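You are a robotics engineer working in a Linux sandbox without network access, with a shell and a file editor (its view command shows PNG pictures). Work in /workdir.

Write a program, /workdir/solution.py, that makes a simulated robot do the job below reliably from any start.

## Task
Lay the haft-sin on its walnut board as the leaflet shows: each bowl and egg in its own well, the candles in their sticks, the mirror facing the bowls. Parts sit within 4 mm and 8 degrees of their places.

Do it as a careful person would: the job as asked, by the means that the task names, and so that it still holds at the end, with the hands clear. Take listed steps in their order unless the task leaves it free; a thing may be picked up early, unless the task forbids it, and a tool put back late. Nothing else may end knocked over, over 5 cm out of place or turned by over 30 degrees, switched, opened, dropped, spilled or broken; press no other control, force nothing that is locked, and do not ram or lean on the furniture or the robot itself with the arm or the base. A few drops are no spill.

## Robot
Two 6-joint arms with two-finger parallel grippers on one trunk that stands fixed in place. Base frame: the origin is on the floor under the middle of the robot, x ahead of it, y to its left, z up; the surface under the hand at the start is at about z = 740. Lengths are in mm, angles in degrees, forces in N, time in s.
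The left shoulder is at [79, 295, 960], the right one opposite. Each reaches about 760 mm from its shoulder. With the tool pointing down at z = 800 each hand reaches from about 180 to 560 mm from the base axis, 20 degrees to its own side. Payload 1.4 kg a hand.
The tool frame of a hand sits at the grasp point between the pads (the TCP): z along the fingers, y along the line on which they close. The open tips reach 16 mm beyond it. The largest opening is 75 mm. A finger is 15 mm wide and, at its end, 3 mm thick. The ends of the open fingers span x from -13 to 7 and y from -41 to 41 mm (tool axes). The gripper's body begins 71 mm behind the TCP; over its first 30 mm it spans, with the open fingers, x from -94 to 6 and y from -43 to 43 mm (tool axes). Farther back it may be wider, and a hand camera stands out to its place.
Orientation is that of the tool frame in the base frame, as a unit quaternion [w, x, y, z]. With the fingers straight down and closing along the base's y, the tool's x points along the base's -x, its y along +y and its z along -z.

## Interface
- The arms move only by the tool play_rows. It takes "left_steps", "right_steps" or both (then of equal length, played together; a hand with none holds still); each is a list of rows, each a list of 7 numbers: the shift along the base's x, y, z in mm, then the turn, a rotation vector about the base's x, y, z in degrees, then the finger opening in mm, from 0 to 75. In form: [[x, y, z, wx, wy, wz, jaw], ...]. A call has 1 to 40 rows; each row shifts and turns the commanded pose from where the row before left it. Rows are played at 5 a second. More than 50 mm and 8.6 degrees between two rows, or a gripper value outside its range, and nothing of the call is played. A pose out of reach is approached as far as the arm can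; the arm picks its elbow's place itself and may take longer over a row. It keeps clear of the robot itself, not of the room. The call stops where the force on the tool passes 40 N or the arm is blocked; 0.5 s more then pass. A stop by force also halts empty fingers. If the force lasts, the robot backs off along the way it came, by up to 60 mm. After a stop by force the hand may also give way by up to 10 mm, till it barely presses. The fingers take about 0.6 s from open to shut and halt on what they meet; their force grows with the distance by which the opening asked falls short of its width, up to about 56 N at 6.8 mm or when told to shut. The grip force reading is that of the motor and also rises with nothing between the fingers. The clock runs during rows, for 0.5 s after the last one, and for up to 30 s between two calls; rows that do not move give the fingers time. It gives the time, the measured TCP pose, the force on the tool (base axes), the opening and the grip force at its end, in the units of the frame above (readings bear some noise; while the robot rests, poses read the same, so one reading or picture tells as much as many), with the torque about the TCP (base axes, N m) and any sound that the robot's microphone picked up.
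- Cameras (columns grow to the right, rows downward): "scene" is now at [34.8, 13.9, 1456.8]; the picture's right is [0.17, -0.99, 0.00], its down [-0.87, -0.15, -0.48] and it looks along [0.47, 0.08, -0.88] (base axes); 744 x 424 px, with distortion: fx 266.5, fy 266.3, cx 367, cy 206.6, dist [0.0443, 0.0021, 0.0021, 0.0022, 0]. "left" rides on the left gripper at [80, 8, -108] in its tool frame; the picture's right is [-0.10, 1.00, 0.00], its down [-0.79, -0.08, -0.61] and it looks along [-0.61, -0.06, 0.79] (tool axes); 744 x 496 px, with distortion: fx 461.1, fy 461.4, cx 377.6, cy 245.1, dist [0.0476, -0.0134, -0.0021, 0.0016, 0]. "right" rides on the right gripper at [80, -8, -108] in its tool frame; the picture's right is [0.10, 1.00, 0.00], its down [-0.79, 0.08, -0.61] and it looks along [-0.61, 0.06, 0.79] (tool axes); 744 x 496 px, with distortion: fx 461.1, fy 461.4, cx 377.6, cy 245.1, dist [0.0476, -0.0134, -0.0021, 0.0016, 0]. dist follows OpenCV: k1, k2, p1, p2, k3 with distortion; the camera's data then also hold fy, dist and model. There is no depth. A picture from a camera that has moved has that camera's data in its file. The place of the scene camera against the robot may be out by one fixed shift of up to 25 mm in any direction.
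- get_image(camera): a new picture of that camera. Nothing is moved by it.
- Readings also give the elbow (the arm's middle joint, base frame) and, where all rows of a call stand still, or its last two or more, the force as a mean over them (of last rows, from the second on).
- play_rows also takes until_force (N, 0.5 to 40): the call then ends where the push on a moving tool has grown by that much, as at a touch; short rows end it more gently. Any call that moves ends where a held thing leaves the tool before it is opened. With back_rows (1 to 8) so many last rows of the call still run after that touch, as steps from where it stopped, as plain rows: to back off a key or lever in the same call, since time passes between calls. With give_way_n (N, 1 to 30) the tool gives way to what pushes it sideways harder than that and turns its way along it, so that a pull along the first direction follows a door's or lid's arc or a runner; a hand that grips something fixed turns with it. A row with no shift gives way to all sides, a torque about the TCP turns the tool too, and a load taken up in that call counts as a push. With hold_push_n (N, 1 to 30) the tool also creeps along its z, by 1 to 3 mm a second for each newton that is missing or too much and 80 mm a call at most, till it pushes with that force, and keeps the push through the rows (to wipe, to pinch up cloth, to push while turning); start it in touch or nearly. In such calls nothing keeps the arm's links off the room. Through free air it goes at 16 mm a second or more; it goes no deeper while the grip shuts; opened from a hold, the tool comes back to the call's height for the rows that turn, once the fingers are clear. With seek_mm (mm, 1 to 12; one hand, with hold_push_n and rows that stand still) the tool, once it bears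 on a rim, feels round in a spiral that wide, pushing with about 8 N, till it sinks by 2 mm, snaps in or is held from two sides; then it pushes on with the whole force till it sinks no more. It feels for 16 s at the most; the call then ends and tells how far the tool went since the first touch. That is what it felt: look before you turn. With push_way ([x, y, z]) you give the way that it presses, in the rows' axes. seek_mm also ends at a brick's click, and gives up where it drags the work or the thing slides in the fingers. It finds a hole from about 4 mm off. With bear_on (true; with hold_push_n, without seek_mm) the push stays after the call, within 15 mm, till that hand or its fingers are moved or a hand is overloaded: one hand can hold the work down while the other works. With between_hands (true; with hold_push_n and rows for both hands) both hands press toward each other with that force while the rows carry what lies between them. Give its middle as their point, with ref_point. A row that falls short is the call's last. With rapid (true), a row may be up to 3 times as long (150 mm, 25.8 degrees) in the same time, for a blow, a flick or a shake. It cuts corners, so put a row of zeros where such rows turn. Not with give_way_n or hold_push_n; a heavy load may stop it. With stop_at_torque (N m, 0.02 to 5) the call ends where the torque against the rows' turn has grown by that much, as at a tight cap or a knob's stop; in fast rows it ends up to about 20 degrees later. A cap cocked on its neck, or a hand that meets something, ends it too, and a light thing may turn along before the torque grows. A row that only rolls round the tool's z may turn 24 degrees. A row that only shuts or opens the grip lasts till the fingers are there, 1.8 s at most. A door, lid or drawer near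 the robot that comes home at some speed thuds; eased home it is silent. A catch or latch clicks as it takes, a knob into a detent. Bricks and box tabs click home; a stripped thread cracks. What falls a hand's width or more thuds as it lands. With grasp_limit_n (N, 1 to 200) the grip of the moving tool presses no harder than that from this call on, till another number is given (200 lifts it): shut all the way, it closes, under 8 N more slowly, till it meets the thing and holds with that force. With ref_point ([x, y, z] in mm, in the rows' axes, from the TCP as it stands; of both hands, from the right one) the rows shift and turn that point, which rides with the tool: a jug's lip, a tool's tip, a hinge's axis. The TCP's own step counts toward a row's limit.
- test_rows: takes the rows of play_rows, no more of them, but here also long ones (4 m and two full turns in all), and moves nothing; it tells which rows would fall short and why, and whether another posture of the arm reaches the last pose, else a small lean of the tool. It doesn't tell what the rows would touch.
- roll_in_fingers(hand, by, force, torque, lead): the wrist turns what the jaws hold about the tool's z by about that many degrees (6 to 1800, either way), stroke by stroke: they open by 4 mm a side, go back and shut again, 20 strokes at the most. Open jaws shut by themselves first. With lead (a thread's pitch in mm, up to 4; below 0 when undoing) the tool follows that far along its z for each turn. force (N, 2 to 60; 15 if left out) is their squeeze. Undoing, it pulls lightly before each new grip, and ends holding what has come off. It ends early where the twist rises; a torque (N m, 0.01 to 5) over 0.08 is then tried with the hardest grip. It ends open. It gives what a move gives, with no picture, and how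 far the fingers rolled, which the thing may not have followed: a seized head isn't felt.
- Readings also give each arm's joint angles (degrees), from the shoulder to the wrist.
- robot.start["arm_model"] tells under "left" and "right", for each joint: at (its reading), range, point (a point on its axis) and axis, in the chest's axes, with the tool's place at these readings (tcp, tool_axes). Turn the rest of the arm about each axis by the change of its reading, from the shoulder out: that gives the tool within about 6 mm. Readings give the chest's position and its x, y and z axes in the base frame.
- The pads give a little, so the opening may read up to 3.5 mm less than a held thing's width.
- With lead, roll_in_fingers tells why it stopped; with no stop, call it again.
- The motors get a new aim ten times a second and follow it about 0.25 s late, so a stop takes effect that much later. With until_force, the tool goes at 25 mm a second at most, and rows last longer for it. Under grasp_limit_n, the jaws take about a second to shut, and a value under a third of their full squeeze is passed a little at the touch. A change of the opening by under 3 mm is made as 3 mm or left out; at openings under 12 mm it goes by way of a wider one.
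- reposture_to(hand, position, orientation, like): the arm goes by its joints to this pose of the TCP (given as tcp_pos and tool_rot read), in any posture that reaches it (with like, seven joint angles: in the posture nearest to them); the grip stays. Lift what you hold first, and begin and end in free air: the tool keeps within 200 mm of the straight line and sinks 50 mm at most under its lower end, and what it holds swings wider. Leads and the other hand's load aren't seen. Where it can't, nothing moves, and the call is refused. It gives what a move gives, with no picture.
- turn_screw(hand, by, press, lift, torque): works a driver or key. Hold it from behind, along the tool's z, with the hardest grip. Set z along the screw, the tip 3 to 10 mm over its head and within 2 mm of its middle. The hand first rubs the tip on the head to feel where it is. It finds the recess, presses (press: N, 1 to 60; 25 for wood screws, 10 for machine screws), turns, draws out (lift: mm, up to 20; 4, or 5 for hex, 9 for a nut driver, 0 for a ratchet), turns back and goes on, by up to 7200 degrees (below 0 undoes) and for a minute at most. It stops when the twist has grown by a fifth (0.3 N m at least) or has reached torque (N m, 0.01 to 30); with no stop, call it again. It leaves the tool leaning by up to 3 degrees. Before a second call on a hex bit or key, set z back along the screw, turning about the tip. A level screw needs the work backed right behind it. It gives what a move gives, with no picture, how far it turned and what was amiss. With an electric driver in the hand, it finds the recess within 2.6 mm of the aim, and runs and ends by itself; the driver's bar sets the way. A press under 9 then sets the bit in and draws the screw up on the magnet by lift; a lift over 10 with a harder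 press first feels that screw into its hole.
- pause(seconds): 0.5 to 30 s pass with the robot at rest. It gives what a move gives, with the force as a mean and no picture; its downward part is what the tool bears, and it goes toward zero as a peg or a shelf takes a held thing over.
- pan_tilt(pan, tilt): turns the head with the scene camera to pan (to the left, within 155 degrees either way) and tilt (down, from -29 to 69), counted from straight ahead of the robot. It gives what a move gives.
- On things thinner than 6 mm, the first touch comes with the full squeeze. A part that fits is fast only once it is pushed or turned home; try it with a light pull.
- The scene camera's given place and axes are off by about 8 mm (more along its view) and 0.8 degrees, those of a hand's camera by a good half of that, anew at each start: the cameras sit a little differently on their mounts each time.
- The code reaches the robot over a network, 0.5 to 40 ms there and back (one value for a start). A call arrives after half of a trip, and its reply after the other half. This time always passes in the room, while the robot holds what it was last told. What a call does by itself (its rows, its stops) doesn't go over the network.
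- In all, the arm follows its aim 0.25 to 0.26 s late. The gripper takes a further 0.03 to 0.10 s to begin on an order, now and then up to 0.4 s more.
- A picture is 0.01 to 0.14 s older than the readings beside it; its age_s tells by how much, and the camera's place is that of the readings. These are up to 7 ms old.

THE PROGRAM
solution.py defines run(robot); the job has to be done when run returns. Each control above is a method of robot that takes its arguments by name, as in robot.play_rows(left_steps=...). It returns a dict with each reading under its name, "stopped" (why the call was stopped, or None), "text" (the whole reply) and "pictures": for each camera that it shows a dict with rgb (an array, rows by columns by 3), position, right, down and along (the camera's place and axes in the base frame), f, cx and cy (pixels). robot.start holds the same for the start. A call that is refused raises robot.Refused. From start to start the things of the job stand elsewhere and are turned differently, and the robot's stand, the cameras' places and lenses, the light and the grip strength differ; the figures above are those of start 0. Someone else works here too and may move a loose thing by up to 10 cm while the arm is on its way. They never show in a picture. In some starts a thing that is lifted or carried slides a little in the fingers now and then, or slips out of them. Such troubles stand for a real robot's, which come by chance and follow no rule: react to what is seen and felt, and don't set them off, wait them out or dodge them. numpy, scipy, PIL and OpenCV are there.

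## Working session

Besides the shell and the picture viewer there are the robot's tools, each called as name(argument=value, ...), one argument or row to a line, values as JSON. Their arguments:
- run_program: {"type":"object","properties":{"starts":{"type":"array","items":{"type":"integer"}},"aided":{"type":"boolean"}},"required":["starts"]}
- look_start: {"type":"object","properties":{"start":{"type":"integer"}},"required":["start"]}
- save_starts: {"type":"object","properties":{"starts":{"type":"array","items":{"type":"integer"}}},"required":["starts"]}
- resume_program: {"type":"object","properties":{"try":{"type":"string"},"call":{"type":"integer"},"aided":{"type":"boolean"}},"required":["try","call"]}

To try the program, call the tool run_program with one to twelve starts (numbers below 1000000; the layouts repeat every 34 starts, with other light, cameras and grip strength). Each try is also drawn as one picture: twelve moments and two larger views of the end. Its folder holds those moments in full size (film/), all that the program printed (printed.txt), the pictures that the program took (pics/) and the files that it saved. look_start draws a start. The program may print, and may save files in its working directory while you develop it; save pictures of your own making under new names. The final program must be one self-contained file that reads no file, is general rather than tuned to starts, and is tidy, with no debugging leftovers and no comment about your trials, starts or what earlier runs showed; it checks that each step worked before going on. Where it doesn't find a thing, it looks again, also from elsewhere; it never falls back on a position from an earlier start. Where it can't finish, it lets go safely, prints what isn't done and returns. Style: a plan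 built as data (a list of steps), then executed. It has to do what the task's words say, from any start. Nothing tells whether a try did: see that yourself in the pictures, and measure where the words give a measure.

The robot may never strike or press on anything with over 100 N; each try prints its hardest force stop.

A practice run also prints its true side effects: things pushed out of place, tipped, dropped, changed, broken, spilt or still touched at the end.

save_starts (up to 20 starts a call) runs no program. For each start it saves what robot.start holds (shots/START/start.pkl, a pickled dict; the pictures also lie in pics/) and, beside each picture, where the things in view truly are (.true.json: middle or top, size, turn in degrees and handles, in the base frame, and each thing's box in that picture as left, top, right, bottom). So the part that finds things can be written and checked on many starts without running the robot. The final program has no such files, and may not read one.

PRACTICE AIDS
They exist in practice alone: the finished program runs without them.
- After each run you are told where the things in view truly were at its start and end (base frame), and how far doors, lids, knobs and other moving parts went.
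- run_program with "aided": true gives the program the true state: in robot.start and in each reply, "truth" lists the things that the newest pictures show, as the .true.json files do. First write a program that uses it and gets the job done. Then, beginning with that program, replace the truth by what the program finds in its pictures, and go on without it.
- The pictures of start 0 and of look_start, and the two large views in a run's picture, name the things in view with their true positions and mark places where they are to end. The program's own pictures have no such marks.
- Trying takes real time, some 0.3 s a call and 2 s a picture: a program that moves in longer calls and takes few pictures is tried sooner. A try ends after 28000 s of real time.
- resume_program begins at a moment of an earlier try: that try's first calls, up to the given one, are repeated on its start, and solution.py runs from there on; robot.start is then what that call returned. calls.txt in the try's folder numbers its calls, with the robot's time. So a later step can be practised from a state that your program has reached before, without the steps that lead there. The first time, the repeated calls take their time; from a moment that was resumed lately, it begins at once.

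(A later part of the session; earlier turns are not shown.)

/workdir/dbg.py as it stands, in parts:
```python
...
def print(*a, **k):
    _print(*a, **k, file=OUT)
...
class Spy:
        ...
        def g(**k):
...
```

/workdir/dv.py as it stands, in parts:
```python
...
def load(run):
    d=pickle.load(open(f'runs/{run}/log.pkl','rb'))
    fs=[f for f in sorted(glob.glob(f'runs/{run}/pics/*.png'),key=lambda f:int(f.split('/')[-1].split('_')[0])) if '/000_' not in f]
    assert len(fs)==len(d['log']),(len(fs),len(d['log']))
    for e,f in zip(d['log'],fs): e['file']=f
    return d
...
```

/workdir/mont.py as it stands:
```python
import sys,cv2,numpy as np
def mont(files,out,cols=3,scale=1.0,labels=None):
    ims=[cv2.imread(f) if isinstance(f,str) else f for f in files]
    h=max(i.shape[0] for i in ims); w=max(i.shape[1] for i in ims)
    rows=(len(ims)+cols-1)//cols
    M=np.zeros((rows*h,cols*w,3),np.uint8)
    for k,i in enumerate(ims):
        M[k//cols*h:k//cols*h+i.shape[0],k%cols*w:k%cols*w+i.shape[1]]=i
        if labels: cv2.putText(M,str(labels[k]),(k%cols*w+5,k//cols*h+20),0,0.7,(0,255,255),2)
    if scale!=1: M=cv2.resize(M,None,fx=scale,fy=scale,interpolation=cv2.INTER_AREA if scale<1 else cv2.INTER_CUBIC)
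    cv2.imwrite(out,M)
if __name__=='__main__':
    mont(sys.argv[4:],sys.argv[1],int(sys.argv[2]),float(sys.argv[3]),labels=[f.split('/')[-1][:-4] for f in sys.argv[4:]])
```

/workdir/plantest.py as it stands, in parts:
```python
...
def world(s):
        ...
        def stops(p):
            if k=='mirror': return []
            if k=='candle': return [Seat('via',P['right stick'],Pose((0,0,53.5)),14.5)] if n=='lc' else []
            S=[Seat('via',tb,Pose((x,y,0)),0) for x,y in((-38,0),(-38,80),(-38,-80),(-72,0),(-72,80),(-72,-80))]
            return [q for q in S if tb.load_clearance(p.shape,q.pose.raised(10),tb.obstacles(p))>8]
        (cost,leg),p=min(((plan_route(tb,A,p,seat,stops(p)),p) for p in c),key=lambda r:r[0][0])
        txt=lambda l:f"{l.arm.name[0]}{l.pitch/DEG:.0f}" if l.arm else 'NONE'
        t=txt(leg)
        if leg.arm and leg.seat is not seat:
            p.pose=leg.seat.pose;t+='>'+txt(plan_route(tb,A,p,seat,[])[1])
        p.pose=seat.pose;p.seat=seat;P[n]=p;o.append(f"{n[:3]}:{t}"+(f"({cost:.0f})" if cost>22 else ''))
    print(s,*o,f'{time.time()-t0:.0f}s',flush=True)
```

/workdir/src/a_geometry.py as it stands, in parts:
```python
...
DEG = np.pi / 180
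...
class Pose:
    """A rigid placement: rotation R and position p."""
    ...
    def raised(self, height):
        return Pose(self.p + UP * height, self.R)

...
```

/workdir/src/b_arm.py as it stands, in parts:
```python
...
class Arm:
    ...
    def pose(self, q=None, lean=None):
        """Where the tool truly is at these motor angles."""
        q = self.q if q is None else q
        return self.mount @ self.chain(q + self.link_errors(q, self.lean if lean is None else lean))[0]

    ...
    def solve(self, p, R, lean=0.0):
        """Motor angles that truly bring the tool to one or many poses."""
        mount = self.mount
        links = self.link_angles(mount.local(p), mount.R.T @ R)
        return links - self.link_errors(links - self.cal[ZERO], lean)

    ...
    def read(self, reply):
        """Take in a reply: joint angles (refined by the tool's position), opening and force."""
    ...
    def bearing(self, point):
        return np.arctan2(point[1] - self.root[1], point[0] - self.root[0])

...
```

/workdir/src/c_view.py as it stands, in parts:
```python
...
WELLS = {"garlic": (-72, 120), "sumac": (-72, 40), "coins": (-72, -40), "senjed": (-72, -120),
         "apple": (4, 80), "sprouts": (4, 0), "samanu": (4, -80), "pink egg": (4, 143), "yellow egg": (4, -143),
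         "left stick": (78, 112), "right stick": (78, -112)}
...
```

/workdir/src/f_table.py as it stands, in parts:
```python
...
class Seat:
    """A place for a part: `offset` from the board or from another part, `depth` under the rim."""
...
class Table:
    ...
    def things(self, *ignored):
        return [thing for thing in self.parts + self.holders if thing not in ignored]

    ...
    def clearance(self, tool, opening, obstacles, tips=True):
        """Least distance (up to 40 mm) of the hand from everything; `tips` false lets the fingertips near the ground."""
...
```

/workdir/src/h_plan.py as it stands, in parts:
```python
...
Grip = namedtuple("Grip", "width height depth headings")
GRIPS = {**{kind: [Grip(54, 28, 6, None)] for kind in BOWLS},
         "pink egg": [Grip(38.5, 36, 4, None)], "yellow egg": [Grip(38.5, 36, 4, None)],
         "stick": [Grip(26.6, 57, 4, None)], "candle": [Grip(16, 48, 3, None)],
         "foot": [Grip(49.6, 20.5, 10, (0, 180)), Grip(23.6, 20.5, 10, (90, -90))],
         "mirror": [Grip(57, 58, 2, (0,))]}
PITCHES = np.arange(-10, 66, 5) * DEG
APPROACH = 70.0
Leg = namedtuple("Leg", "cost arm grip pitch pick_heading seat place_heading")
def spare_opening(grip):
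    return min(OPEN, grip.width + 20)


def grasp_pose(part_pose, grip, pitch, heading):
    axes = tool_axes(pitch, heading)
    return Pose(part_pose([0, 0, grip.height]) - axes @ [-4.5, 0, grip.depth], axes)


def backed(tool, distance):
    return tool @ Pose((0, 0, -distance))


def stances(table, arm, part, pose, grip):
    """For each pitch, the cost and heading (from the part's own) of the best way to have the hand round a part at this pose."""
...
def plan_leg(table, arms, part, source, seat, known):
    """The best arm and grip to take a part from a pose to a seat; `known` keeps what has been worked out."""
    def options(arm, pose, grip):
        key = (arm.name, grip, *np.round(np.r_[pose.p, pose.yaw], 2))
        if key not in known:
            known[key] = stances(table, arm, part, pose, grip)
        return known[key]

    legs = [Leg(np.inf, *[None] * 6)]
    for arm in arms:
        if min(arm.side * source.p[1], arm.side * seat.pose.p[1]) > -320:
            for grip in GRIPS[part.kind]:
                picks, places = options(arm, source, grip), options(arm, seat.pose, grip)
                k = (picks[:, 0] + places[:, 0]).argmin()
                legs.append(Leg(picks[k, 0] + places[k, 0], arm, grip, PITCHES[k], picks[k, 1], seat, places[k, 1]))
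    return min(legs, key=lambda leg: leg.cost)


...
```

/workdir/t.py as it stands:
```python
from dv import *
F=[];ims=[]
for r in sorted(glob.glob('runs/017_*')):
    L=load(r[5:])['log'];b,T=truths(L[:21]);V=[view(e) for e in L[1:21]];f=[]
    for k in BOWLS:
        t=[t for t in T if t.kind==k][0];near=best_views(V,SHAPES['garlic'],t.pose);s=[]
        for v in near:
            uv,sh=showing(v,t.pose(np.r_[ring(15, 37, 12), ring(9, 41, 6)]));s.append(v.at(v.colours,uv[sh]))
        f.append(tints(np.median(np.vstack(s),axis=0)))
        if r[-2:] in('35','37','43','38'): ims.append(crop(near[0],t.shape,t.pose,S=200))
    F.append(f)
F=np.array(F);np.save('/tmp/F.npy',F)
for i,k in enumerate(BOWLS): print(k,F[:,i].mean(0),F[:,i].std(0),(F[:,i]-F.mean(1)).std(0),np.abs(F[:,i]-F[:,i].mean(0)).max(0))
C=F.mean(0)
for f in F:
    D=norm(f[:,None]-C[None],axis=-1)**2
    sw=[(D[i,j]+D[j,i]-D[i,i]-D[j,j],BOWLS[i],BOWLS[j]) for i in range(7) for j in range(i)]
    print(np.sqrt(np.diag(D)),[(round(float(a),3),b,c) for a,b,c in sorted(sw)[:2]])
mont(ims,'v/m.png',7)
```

```bash
cd /workdir && export OMP_NUM_THREADS=1 && sed -n '1,15p' plantest.py > t.py && cat >> t.py <<'E'
for s in (2,4,18,19,24,26,5,9,3):
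    tb,A=world(s);print('==',s,'board',tb.pose.p,round(tb.pose.yaw/DEG),[(p.kind,p.pose.p[:2].round(),round(p.pose.yaw/DEG)) for p in tb.parts if p.kind in('mirror','candle')])
    m=[p for p in tb.parts if p.kind=='mirror'][0];g=GRIPS['mirror'][0]
    seat=Seat('m',tb,Pose((82,0,0.3)),16)
    for nm,pose in(('src',m.pose),('seat',seat.pose)):
      for a in A:
        o=[]
        for pitch in (10,25,40,50,60,70,80):
            t=grasp_pose(pose,g,pitch*DEG,pose.yaw);q=a.solve(t.p,t.R)/DEG
            if np.isfinite(q).all(): o.append(f"{pitch}:{q.round().astype(int).tolist()}".replace(' ',''))
        if o: print(nm,a.name[0],*o)
E
python3 t.py
```

```text
== 2 board [516. 101. 762.] 0 [('candle', array([ 596., -145.]), 0), ('candle', array([ 593., -305.]), 0), ('mirror', array([ 608., -225.]), -1)]
src r 25:[8,57,59,37,94,9] 40:[9,46,87,6,97,8] 50:[10,43,99,-14,98,7] 60:[10,43,109,-33,100,6] 70:[11,47,115,-53,101,4] 80:[11,53,118,-72,102,2]
seat l 25:[22,64,41,49,99,20] 40:[23,50,75,16,105,18] 50:[25,45,89,-3,109,16] 60:[26,45,99,-23,112,14] 70:[27,47,107,-43,115,10] 80:[28,52,110,-63,117,5]
seat r 60:[44,71,43,12,127,26] 70:[46,68,58,-11,132,19] 80:[47,70,65,-33,136,10]
== 4 board [502.  88. 762.] 3 [('candle', array([ 596., -147.]), 0), ('candle', array([ 595., -307.]), 0), ('mirror', array([ 609., -227.]), 0)]
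src r 25:[8,57,59,37,93,7] 40:[9,46,86,6,96,7] 50:[9,43,99,-14,97,6] 60:[10,43,109,-34,98,5] 70:[10,47,115,-53,100,4] 80:[11,53,118,-72,100,2]
seat l 25:[23,61,47,47,101,24] 40:[25,48,77,16,108,23] 50:[27,44,91,-3,112,20] 60:[28,44,101,-22,117,17] 70:[30,46,108,-42,120,12] 80:[31,51,112,-63,123,7]
seat r 50:[43,71,37,27,119,28] 60:[44,64,58,3,125,24] 70:[45,63,69,-18,129,17] 80:[46,66,75,-40,133,9]
== 18 board [461. 144. 762.] -3 [('candle', array([553., -85.]), 0), ('candle', array([ 556., -245.]), 0), ('mirror', array([ 568., -165.]), 1)]
src l 70:[52,83,31,5,139,25] 80:[53,82,44,-21,143,14]
src r 10:[15,71,30,67,92,13] 25:[16,50,72,31,96,14] 40:[17,41,95,3,100,13] 50:[18,39,107,-16,103,11] 60:[19,40,116,-36,106,9] 70:[20,44,122,-56,108,7] 80:[21,51,125,-76,109,4]
seat l 10:[18,62,44,63,93,15] 25:[19,45,78,32,97,15] 40:[21,36,100,4,102,14] 50:[22,34,111,-15,105,13] 60:[23,34,120,-35,107,10] 70:[24,38,127,-55,110,8] 80:[25,46,130,-76,112,4]
seat r 60:[51,72,41,19,135,35] 70:[53,68,57,-4,141,27] 80:[54,70,64,-28,146,15]
== 19 board [504.  45. 762.] 1 [('candle', array([ 599., -190.]), 0), ('candle', array([ 612., -349.]), 0), ('mirror', array([ 618., -269.]), 5)]
src r 25:[3,58,57,38,89,-2] 40:[3,47,85,6,89,-2] 50:[3,44,98,-14,88,-1] 60:[3,44,108,-33,88,-1] 70:[3,47,114,-53,88,-1] 80:[2,53,117,-72,87,0]
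seat l 25:[27,73,23,59,102,26] 40:[30,53,67,22,109,24] 50:[31,49,82,2,114,22] 60:[33,47,93,-18,119,18] 70:[34,49,101,-38,123,13] 80:[35,54,105,-58,125,7]
seat r 40:[38,72,31,41,113,30] 50:[39,61,57,16,118,27] 60:[41,58,72,-4,124,23] 70:[42,58,81,-25,128,17] 80:[43,61,86,-46,131,9]
== 24 board [509. 102. 762.] 0 [('candle', array([ 607., -153.]), 0), ('candle', array([ 589., -312.]), 0), ('mirror', array([ 611., -234.]), -7)]
src r 25:[8,58,58,38,96,13] 40:[9,47,85,7,100,12] 50:[10,44,98,-12,103,11] 60:[11,44,107,-32,105,9] 70:[12,47,114,-52,107,7] 80:[12,53,117,-71,109,3]
seat l 25:[22,61,46,47,99,20] 40:[24,48,78,15,105,19] 50:[25,44,91,-5,109,17] 60:[26,43,102,-24,112,14] 70:[27,46,109,-44,115,10] 80:[28,51,112,-64,118,5]
seat r 60:[45,70,46,11,128,26] 70:[46,67,60,-12,133,20] 80:[47,69,67,-34,136,11]
== 26 board [499.  95. 762.] -5 [('candle', array([ 591., -138.]), 0), ('candle', array([ 596., -298.]), 0), ('mirror', array([ 606., -217.]), 2)]
src r 25:[9,57,60,37,93,6] 40:[10,46,87,6,95,6] 50:[10,43,100,-14,96,5] 60:[11,43,109,-34,97,4] 70:[11,46,116,-54,98,3] 80:[11,53,119,-73,99,2]
seat l 25:[23,59,50,44,98,17] 40:[25,47,80,13,103,15] 50:[26,43,94,-7,106,14] 60:[27,42,104,-26,109,11] 70:[28,45,111,-46,111,8] 80:[29,50,115,-66,113,4]
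seat r 50:[44,77,25,38,125,36] 60:[45,67,51,12,132,31] 70:[47,65,64,-11,138,23] 80:[48,68,70,-34,142,13]
== 5 board [472.  84. 762.] 1 [('candle', array([ 545., -145.]), 0), ('candle', array([ 545., -305.]), 0), ('mirror', array([ 558., -225.]), 0)]
src r 10:[8,61,51,57,91,8] 25:[9,45,82,27,94,8] 40:[10,37,103,-2,96,8] 50:[11,35,114,-21,98,7] 60:[11,37,123,-41,100,6] 70:[12,42,129,-62,101,4] 80:[12,49,131,-82,102,2]
seat l 25:[25,53,62,40,101,24] 40:[27,43,87,12,108,23] 50:[29,40,99,-7,113,20] 60:[31,40,109,-26,117,17] 70:[32,43,115,-46,121,12] 80:[33,49,119,-67,123,7]
seat r 40:[43,74,26,46,115,34] 50:[44,62,55,20,122,31] 60:[46,59,69,0,128,27] 70:[48,59,79,-21,133,20] 80:[49,62,84,-43,137,11]
== 9 board [504.  37. 762.] 2 [('candle', array([ 595., -195.]), 0), ('candle', array([ 595., -355.]), 0), ('mirror', array([ 608., -275.]), 0)]
src r 25:[3,56,62,35,91,3] 40:[3,45,89,5,92,2] 50:[3,42,101,-15,92,2] 60:[3,42,111,-35,93,2] 70:[4,46,117,-55,93,1] 80:[4,52,120,-74,94,1]
seat l 40:[30,54,65,23,110,26] 50:[32,50,80,4,115,23] 60:[33,48,91,-16,120,20] 70:[35,50,99,-36,124,14] 80:[36,54,103,-56,127,8]
seat r 40:[37,69,37,38,112,28] 50:[39,60,61,14,117,25] 60:[40,56,74,-7,122,21] 70:[41,57,84,-27,127,16] 80:[42,60,88,-48,130,8]
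== 3 board [475.  99. 762.] -2 [('candle', array([ 533., -149.]), 0), ('candle', array([ 526., -309.]), 0), ('mirror', array([ 543., -230.]), -3)]
src r 10:[8,56,60,53,92,11] 25:[9,42,87,24,95,11] 40:[10,35,108,-3,99,10] 50:[11,33,118,-22,101,9] 60:[12,35,127,-42,103,8] 70:[13,40,133,-63,105,6] 80:[14,49,135,-84,106,3]
seat l 25:[24,52,64,38,99,20] 40:[26,42,89,10,105,19] 50:[27,39,101,-9,109,17] 60:[28,39,111,-28,113,14] 70:[29,42,117,-49,116,10] 80:[30,48,121,-69,118,5]
seat r 50:[45,68,43,28,124,35] 60:[47,62,61,6,131,30] 70:[49,62,71,-15,137,23] 80:[50,65,77,-38,141,12]
```

```bash
cd /workdir && grep -n -B3 -A3 "STOPPED" runs/016_start*/log.txt | head -80; python3 - <<'E'
import pickle,numpy as np
np.set_printoptions(precision=1,suppress=True,linewidth=200)
for r in ('016_start5','016_start0','016_start33'):
    d=pickle.load(open(f'/workdir/runs/{r}/log.pkl','rb'))
    for h in('left','right'):
        Q=np.array([p[3][h+'_joint angles'] for p in d['play']]);k=Q[:,0].argmax();print(r,h,Q[k],d['play'][k][0],d['play'][k][3][h+'_tcp_pos'],d['play'][k][3][h+'_elbow'])
    for p in d['play']:
        if p[3].get('stopped') and 'block' in p[3]['stopped']: print(p[0],p[3]['text'][:900])
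E
```

```text
runs/016_start0/log.txt-571-grasp pink egg [ 0.6  1.3 -0.5] [-0.1 -0.2  0.3] 1.3 36.3
runs/016_start0/log.txt-572-#129 c713 pick pink egg
runs/016_start0/log.txt-573-gripped pink egg [-0.3  1.5  0.6] [ 0.1  0.2 -0.1] 0.7
runs/016_start0/log.txt:574:STOPPED 714 stopped in row 5 (left hand): the arm was blocked; the commanded pose is now the measured one
runs/016_start0/log.txt-575-pink egg: the left arm was stopped: stopped in row 5 (left hand): the arm was blocked; the commanded pose is now the measured one; trying again
runs/016_start0/log.txt-576-#130 c717 aim pink egg
runs/016_start0/log.txt-577-hold pink egg [-2.7 -0.3  2.4] [ 0.2 -4.9 -0.1] 0.79
--
runs/016_start0/log.txt-592-== pink egg left 45 pink egg 8
runs/016_start0/log.txt-593-#134 c736 pick pink egg
runs/016_start0/log.txt-594-refit pink egg [-0.9  7.1  0.2] [ 0.  0. -0.] 0.77
runs/016_start0/log.txt:595:STOPPED 741 stopped in row 3 (left hand): the arm was blocked; the commanded pose is now the measured one
runs/016_start0/log.txt-596-pink egg: the left arm was stopped: stopped in row 3 (left hand): the arm was blocked; the commanded pose is now the measured one; trying again
runs/016_start0/log.txt:597:STOPPED 742 stopped in row 8 (left hand): the arm was blocked; the commanded pose is now the measured one
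runs/016_start0/log.txt-598-Not done: pink egg (the left arm was stopped: stopped in row 8 (left hand): the arm was blocked; the commanded pose is now the measured one)
runs/016_start0/log.txt-599-== yellow egg left 15 yellow egg 0
runs/016_start0/log.txt-600-#135 c744 pick yellow egg
--
runs/016_start33/log.txt-362-grasp yellow egg [ 0.5 -0.7  1. ] [-1.  -0.4 -0. ] 0.85 37.4
runs/016_start33/log.txt-363-#94 c489 pick yellow egg
runs/016_start33/log.txt-364-gripped yellow egg [-0.   0.2 -0.5] [ 0.1 -0.1 -0.1] 0.66
runs/016_start33/log.txt:365:STOPPED 491 stopped in row 1 (left hand): the held thing left the tool; the commanded pose is now the measured one
runs/016_start33/log.txt-366-yellow egg: the left arm was stopped: stopped in row 1 (left hand): the held thing left the tool; the commanded pose is now the measured one; trying again
runs/016_start33/log.txt-367-#95 c496 look_at  [ 0.2  0.5 -0.7] [-0.2 -0.1 -0.1] 260.0
runs/016_start33/log.txt-368-#96 c498 look_at  [0.6 0.2 0.1] [ 0.1 -0.  -0.1] 160.0
016_start5 left [67.3 49.7  0.  72.  18.5 88.1  0.5] 962 [279.3, -238.4, 840.6] [145.1, 96.1, 1131.0]
016_start5 right [ 48.7  50.5   0.   75.5   7.9 128.5  29.4] 849 [512.8, 84.4, 854.0] [208.1, -132.1, 1128.0]
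016_start0 left [72.9 50.3  0.  72.7  6.7 90.8  2.6] 704 [242.1, -291.0, 857.8] [126.0, 87.0, 1127.9]
016_start0 right [ 51.6  14.4   0.  116.6  18.2  95.2  13.8] 29 [310.1, 7.6, 872.2] [113.1, -232.8, 1216.0]
714 time_s: 921.0
left_tcp_pos: [261.6, -325.9, 820.9]
left_tool_rot: [0.33, 0.519, 0.749, -0.247]
left_wrist_force: [-0.2, -1.4, -0.6]
left_moment: [-0.02, 0.0, -0.03]
left_gripper_width: 36.3
left_finger_force: 32.5
left_joint angles: [72.1, 65.6, 0.0, 51.1, 14.7, 90.4, 2.5]
left_elbow: [140.2, 52.1, 1068.9]
right_tcp_pos: [218.4, -514.7, 990.2]
right_tool_rot: [0.073, 0.388, 0.918, -0.02]
right_wrist_force: [-0.5, -0.5, 0.6]
right_moment: [-0.01, 0.02, 0.0]
right_gripper_width: 73.5
right_finger_force: 0.0
right_joint angles: [-53.8, 0.6, 0.0, 100.8, 70.2, 87.6, -7.9]
right_elbow: [73.1, -318.0, 1224.0]
left joints allow a turn about the tool's z of: [60.0, -20.0]
chest position: [-0.1, -0.1, 960.0]
chest axes: [[1.0, 0.0, 0.0], [0.0, 1.0, 0.0], [0.0, 0.0, 1.0]]
head pan, tilt: [9.8, 61.4]
stops so far: 1
stopped in row 5 (left hand): the arm was blocked; the commanded pose is now the mea
741 time_s: 952.4
left_tcp_pos: [262.3, -327.5, 802.9]
left_tool_rot: [0.34, 0.518, 0.742, -0.256]
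left_wrist_force: [0.4, -0.5, -0.7]
left_moment: [-0.02, 0.02, 0.0]
left_gripper_width: 58.5
left_finger_force: 0.1
left_joint angles: [72.1, 66.2, 0.0, 55.2, 8.1, 90.2, 2.2]
left_elbow: [140.9, 51.1, 1066.0]
right_tcp_pos: [218.3, -514.8, 990.3]
right_tool_rot: [0.074, 0.388, 0.918, -0.02]
right_wrist_force: [-0.2, 0.5, -0.7]
right_moment: [-0.03, 0.03, -0.01]
right_gripper_width: 73.5
right_finger_force: 0.0
right_joint angles: [-53.8, 0.6, 0.0, 100.8, 70.2, 87.6, -7.9]
right_elbow: [73.1, -318.0, 1224.0]
left joints allow a turn about the tool's z of: [40.0, -30.0]
chest position: [-0.1, -0.1, 960.0]
chest axes: [[1.0, 0.0, 0.0], [0.0, 1.0, 0.0], [0.0, 0.0, 1.0]]
head pan, tilt: [9.8, 61.4]
stops so far: 2
stopped in row 3 (left hand): the arm was blocked; the commanded pose is now the measu
742 time_s: 955.2
left_tcp_pos: [262.2, -326.5, 848.7]
left_tool_rot: [0.338, 0.518, 0.742, -0.257]
left_wrist_force: [0.2, -0.5, 0.3]
left_moment: [0.0, 0.01, 0.01]
left_gripper_width: 58.5
left_finger_force: 0.0
left_joint angles: [72.0, 62.4, 0.0, 52.0, 15.4, 89.9, 2.2]
left_elbow: [139.0, 59.0, 1081.8]
right_tcp_pos: [218.3, -514.9, 990.3]
right_tool_rot: [0.074, 0.388, 0.918, -0.02]
right_wrist_force: [-0.5, 1.3, -0.6]
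right_moment: [0.0, 0.02, -0.02]
right_gripper_width: 73.5
right_finger_force: 0.0
right_joint angles: [-53.8, 0.6, 0.0, 100.8, 70.2, 87.6, -7.9]
right_elbow: [73.1, -318.0, 1224.0]
left joints allow a turn about the tool's z of: [70.0, -110.0]
chest position: [-0.1, -0.1, 960.0]
chest axes: [[1.0, 0.0, 0.0], [0.0, 1.0, 0.0], [0.0, 0.0, 1.0]]
head pan, tilt: [9.8, 61.4]
stops so far: 3
stopped in row 8 (left hand): the arm was blocked; the commanded pose is now the measur
016_start33 left [63.8 67.   0.  53.2 19.1 88.2  0.5] 504 [332.2, -266.1, 781.1] [176.1, 64.0, 1062.9]
016_start33 right [51.  63.7  0.  46.8 44.9 89.4  3.5] 448 [413.3, 143.9, 810.7] [220.9, -100.1, 1077.0]
```

```bash
cd /workdir && export OMP_NUM_THREADS=1 && sed -n '1,15p' plantest.py > t.py && cat >> t.py <<'E'
import dv
dv.PITCHES=PITCHES=np.arange(45,81,5)*DEG
for s in (2,4,18,19,24,26):
    tb,A=world(s);print('==',s)
    S=[p for p in tb.parts if p.kind=='stick'];P={}
    for p,n in zip(S,('left stick','right stick')): p.pose=Seat(n,tb,Pose((*WELLS[n],-8)),8).pose;P[n]=p
    f=[p for p in tb.parts if p.kind=='foot'][0];f.pose=Seat('f',tb,Pose((82,0,-8)),8).pose
    C=sorted([p for p in tb.parts if p.kind=='candle'],key=lambda p:-p.pose.p[1]);c=C[0]
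    def row(a,p,pose,g):
        st=stances(tb,a,p,pose,g);return ' '.join(f"{pi/DEG:.0f}:{x:.0f}/e{a.solve(t.p,t.R)[2]/DEG:.0f}" for pi,(x,h) in zip(PITCHES,st) for t in [grasp_pose(pose,g,pi,pose.yaw+(h if np.isfinite(x) else a.bearing(pose.p)-pose.yaw if g.headings is None else 0))])
    for g in(Grip(16,48,3,None),Grip(16,66,7,None)):
        print('candle',g.height,'src',row(A[0],c,c.pose,g),'| seat',row(A[0],c,P['left stick'].pose.raised(53.5),g))
    for c,n in zip(C,P): c.pose=P[n].pose.raised(53.5)
    m=[p for p in tb.parts if p.kind=='mirror'][0]
    for g in(Grip(57,58,2,(0,)),Grip(57,72,6,(0,))):
        print('mirror',g.height,'src',row(A[1],m,m.pose,g),'| seat',row(A[1],m,f.pose.raised(8.3),g))
E
python3 t.py
```

```text
== 2
candle 48 src 45:inf/enan 50:inf/e16 55:inf/e41 60:inf/e52 65:inf/e59 70:inf/e65 75:inf/e68 80:inf/e70 | seat 45:2/e95 50:3/e101 55:4/e107 60:4/e112 65:6/e116 70:7/e120 75:8/e123 80:15/e125
candle 66 src 45:inf/enan 50:inf/e23 55:14/e44 60:7/e54 65:19/e45 70:inf/e67 75:inf/e71 80:inf/e74 | seat 45:2/e94 50:3/e101 55:4/e107 60:4/e112 65:6/e117 70:7/e121 75:8/e124 80:9/e126
mirror 58 src 45:3/e93 50:5/e99 55:18/e105 60:21/e109 65:inf/e113 70:inf/e115 75:inf/e117 80:inf/e118 | seat 45:inf/enan 50:inf/enan 55:inf/e29 60:18/e43 65:22/e52 70:inf/e58 75:inf/e62 80:inf/e65
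mirror 72 src 45:3/e94 50:3/e100 55:6/e105 60:19/e110 65:22/e114 70:23/e117 75:inf/e119 80:inf/e120 | seat 45:inf/enan 50:inf/enan 55:inf/e30 60:16/e44 65:9/e53 70:9/e60 75:inf/e64 80:inf/e67
== 4
candle 48 src 45:inf/enan 50:inf/enan 55:inf/e40 60:inf/e51 65:inf/e59 70:inf/e64 75:inf/e68 80:inf/e70 | seat 45:2/e101 50:3/e107 55:4/e112 60:4/e117 65:6/e122 70:7/e125 75:8/e128 80:15/e126
candle 66 src 45:inf/enan 50:inf/e19 55:16/e43 60:7/e54 65:18/e44 70:inf/e67 75:inf/e71 80:inf/e73 | seat 45:2/e100 50:3/e106 55:4/e112 60:4/e117 65:6/e122 70:7/e126 75:8/e129 80:9/e131
mirror 58 src 45:3/e93 50:8/e99 55:24/e104 60:inf/e109 65:inf/e113 70:inf/e115 75:inf/e117 80:inf/e118 | seat 45:inf/enan 50:35/e37 55:10/e50 60:6/e58 65:19/e65 70:inf/e69 75:inf/e73 80:inf/e75
mirror 72 src 45:3/e93 50:3/e100 55:9/e105 60:25/e110 65:inf/e114 70:inf/e117 75:inf/e119 80:inf/e120 | seat 45:inf/enan 50:inf/e38 55:9/e50 60:6/e59 65:7/e66 70:9/e71 75:inf/e75 80:inf/e77
== 18
candle 48 src 45:2/e65 50:3/e74 55:6/e70 60:26/e76 65:inf/e90 70:inf/e94 75:inf/e96 80:inf/e97 | seat 45:2/e111 50:3/e117 55:4/e122 60:4/e127 65:6/e131 70:7/e134 75:8/e137 80:15/e135
candle 66 src 45:2/e66 50:3/e74 55:4/e81 60:5/e87 65:8/e82 70:inf/e95 75:inf/e98 80:inf/e100 | seat 45:2/e110 50:3/e116 55:4/e122 60:4/e127 65:6/e131 70:7/e135 75:8/e138 80:10/e139
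mirror 58 src 45:3/e102 50:5/e107 55:17/e112 60:21/e116 65:inf/e119 70:inf/e122 75:inf/e124 80:inf/e125 | seat 45:inf/enan 50:inf/enan 55:inf/e27 60:22/e41 65:24/e50 70:inf/e57 75:inf/e61 80:inf/e64
mirror 72 src 45:3/e102 50:3/e107 55:6/e112 60:18/e117 65:22/e120 70:23/e123 75:inf/e125 80:inf/e127 | seat 45:inf/enan 50:inf/enan 55:inf/e27 60:22/e42 65:12/e51 70:11/e58 75:inf/e62 80:inf/e66
== 19
candle 48 src 45:inf/enan 50:inf/enan 55:inf/enan 60:inf/enan 65:inf/e36 70:inf/e45 75:inf/e51 80:inf/e54 | seat 45:2/e96 50:3/e102 55:4/e108 60:4/e113 65:6/e117 70:7/e121 75:8/e123 80:15/e125
candle 66 src 45:inf/enan 50:inf/enan 55:inf/enan 60:inf/e23 65:inf/e40 70:inf/e49 75:inf/e54 80:inf/e58 | seat 45:2/e95 50:3/e101 55:4/e107 60:4/e113 65:6/e117 70:7/e121 75:8/e124 80:9/e127
mirror 58 src 45:2/e92 50:9/e98 55:25/e103 60:29/e108 65:inf/e112 70:inf/e114 75:inf/e116 80:inf/e117 | seat 45:10/e47 50:5/e57 55:5/e65 60:6/e72 65:19/e77 70:inf/e81 75:inf/e84 80:inf/e86
mirror 72 src 45:2/e92 50:3/e99 55:10/e104 60:26/e109 65:30/e113 70:31/e116 75:inf/e118 80:inf/e119 | seat 45:11/e47 50:5/e57 55:5/e66 60:6/e72 65:7/e78 70:9/e82 75:inf/e86 80:inf/e88
== 24
candle 48 src 45:inf/enan 50:inf/enan 55:inf/e24 60:inf/e42 65:inf/e51 70:inf/e57 75:inf/e61 80:inf/e64 | seat 45:2/e97 50:3/e104 55:4/e109 60:4/e114 65:6/e118 70:7/e122 75:8/e125 80:15/e126
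candle 66 src 45:inf/enan 50:inf/enan 55:inf/e29 60:14/e45 65:20/e46 70:inf/e60 75:inf/e65 80:inf/e67 | seat 45:2/e96 50:3/e103 55:4/e109 60:4/e114 65:6/e119 70:7/e123 75:8/e126 80:9/e128
mirror 58 src 45:3/e92 50:8/e98 55:20/e103 60:inf/e107 65:inf/e111 70:inf/e114 75:inf/e116 80:inf/e117 | seat 45:inf/enan 50:inf/enan 55:inf/e34 60:13/e46 65:21/e54 70:inf/e60 75:inf/e64 80:inf/e67
mirror 72 src 45:3/e92 50:3/e98 55:7/e104 60:21/e108 65:inf/e112 70:inf/e115 75:inf/e117 80:inf/e119 | seat 45:inf/enan 50:inf/enan 55:inf/e35 60:13/e47 65:8/e56 70:9/e62 75:inf/e66 80:inf/e69
== 26
candle 48 src 45:inf/enan 50:inf/e33 55:inf/e48 60:43/e40 65:inf/e64 70:inf/e69 75:inf/e72 80:inf/e74 | seat 45:2/e97 50:3/e103 55:4/e109 60:4/e114 65:6/e118 70:7/e122 75:8/e124 80:15/e125
candle 66 src 45:inf/enan 50:inf/e36 55:8/e50 60:5/e59 65:10/e51 70:inf/e71 75:inf/e75 80:inf/e77 | seat 45:2/e96 50:3/e102 55:4/e108 60:4/e113 65:6/e118 70:7/e122 75:8/e125 80:9/e128
mirror 58 src 45:3/e94 50:5/e100 55:17/e105 60:20/e109 65:inf/e113 70:inf/e116 75:inf/e118 80:inf/e119 | seat 45:inf/enan 50:inf/e25 55:21/e41 60:10/e51 65:20/e58 70:inf/e64 75:inf/e68 80:inf/e70
mirror 72 src 45:3/e94 50:3/e100 55:6/e106 60:18/e110 65:21/e114 70:22/e117 75:inf/e120 80:inf/e121 | seat 45:inf/enan 50:inf/e24 55:22/e42 60:10/e52 65:8/e59 70:10/e65 75:inf/e69 80:inf/e72
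```

```bash
cd /workdir && export OMP_NUM_THREADS=1 && python3 - <<'E'
p='src/h_plan.py';s=open(p).read()
s=s.replace('"candle": [Grip(16, 48, 3, None)]','"candle": [Grip(16, 48, 3, None), Grip(16, 65, 7, None)]')
s=s.replace('"mirror": [Grip(57, 58, 2, (0,))]','"mirror": [Grip(57, 58, 2, (0,)), Grip(57, 71, 6, (0,))]')
s=s.replace("PITCHES = np.arange(-10, 66, 5) * DEG","PITCHES = np.arange(-10, 71, 5) * DEG")
s=s.replace('''            for grip in GRIPS[part.kind]:
''','''            for rank, grip in enumerate(GRIPS[part.kind]):
''').replace("legs.append(Leg(picks[k, 0] + places[k, 0], arm","legs.append(Leg(picks[k, 0] + places[k, 0] + 2 * rank, arm")
open(p,'w').write(s)
s=open('plantest.py').read()
s=s.replace("            if k=='candle': return [Seat('via',P['right stick'],Pose((0,0,53.5)),14.5)] if n=='lc' else []\n","            if k=='candle': return []\n")
s=s.replace("        txt=lambda l:f\"{l.arm.name[0]}{l.pitch/DEG:.0f}\" if l.arm else 'NONE'\n",'''        def txt(l):
            if not l.arm: return 'NONE'
            t=f"{l.arm.name[0]}{l.pitch/DEG:.0f}"+"'"*GRIPS[k].index(l.grip)
            for w,pose,h in(('P',p.pose,l.pick_heading),('S',l.seat.pose,l.place_heading)):
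                tool=grasp_pose(pose,l.grip,l.pitch,pose.yaw+h);e=l.arm.solve(tool.p,tool.R)[2]/DEG
                tools=[backed(tool,s) for s in(0,20,45,70)]+[tool.raised(s) for s in(20,45,75)];op=spare_opening(l.grip)
                g0=min(tb.clearance(x,op,np.zeros((0,3)),False) for x in tools)
                G=[(min(tb.clearance(x,op,u.pose(u.shape.skin),False) for x in tools),u.kind) for u in tb.things(p)]
                g,u=min(G)
                if g<7.5: t+=f"[{w}{g:.0f}{u[:4] if g<g0 else 'gnd'}]"
                if e<55: t+=f"[{w}e{e:.0f}]"
            return t
''').replace('o.append(f"{n[:3]}:{t}"+(f"({cost:.0f})" if cost>22 else \'\'))','o+=[f"{n[:3]}:{t}"]*(k in("candle","mirror","foot") or "[" in t)')
open('plantest.py','w').write(s)
E
python3 plantest.py 0 > /tmp/a.txt & python3 plantest.py 1 > /tmp/b.txt; wait; sort -n /tmp/a.txt /tmp/b.txt
```

```text
0 foo:r35[P6pink][Se49] lc:l40 rc:r20 mir:r45 14s
1 foo:r40 lc:l40 rc:r20 mir:r45 12s
2 foo:r15>l30 lc:l60'[Pe54] rc:r40 mir:r65'[P4pink][Se53] 13s
3 foo:r10>l25 lc:l50 rc:r30 mir:r55'[P7yell][Se54] 14s
4 foo:r10>l30 lc:l60'[Pe54] rc:r40 mir:r55'[P6pink][Se50] 13s
5 foo:r45[P4pink][Se50] lc:l50 rc:r30 mir:r50'[Se55] 12s
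6 foo:r30'[S5stic][Se45] lc:r45 rc:r20 mir:r30 pin:r30[Se50] 12s
7 foo:r30 lc:r45 rc:r20 mir:r35 pin:r35[Se54] 12s
8 foo:r10 lc:r30 rc:r20 mir:r15 14s
9 foo:r45[P4gnd] lc:r60' rc:r35 mir:r50' 13s
10 foo:r25 lc:r40 rc:r15 mir:r25 12s
11 foo:r25 lc:r45 rc:r20 mir:r30 pin:r35[S5appl] 12s
12 foo:r35 lc:r50 rc:r20 mir:r35 pin:r35[S7appl][Se46] 13s
13 foo:r30[P3yell][Se53] lc:r45 rc:r30 mir:r35 pin:r35[S6appl] 13s
14 foo:r30 lc:r45 rc:r20 mir:r30 pin:r35[Se54] 12s
15 foo:r45 lc:l40 rc:r20 mir:r45 13s
16 foo:r30'[S5stic] lc:r45 rc:r20 mir:r30 13s
17 foo:r30 lc:r40 rc:r15 mir:r30 pin:r30[Se49] 13s
18 foo:r10>l15 lc:l45 rc:r35 mir:r65'[P4yell][Se51] 13s
19 foo:r45[Se52] lc:r60'[Se53] rc:r35 mir:r50' sam:l30[S7cand] 12s
20 foo:r30 lc:r45 rc:r20 mir:r35 pin:r35[Se54] 12s
21 foo:r40 lc:l45 rc:r20 mir:r40 12s
22 foo:r35 lc:l40 rc:r20 mir:r35 pin:r35[Se46] 13s
23 foo:r40 lc:l40 rc:r20 mir:r45 sam:l30[S7cand] 13s
24 foo:r35[P7mirr]>l30 lc:l60'[Pe45] rc:r40 mir:r60'[P4yell][Se48] 14s
25 foo:r30 lc:r45 mir:r30 pin:r35[S7appl] 12s
26 foo:r20>l30 lc:l60' rc:r35 mir:r60'[P4pink][Se52] 13s
27 foo:r25 lc:l35 rc:r20 mir:r30 pin:r35[S7spro][Se50] 15s
28 foo:r20 lc:r30 rc:r15 mir:r15 14s
29 foo:r15 lc:r35 rc:r20 mir:r20 14s
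30 foo:r25[Se51] lc:l35 rc:r20 mir:r35 pin:l50[Pe54] 15s
31 foo:r30 lc:r45 rc:r20 mir:r30 pin:r35[S7appl] 12s
32 foo:r20 lc:r40 rc:r20 mir:r25 13s
33 foo:r20 lc:r35 rc:r20 mir:r20 13s
```

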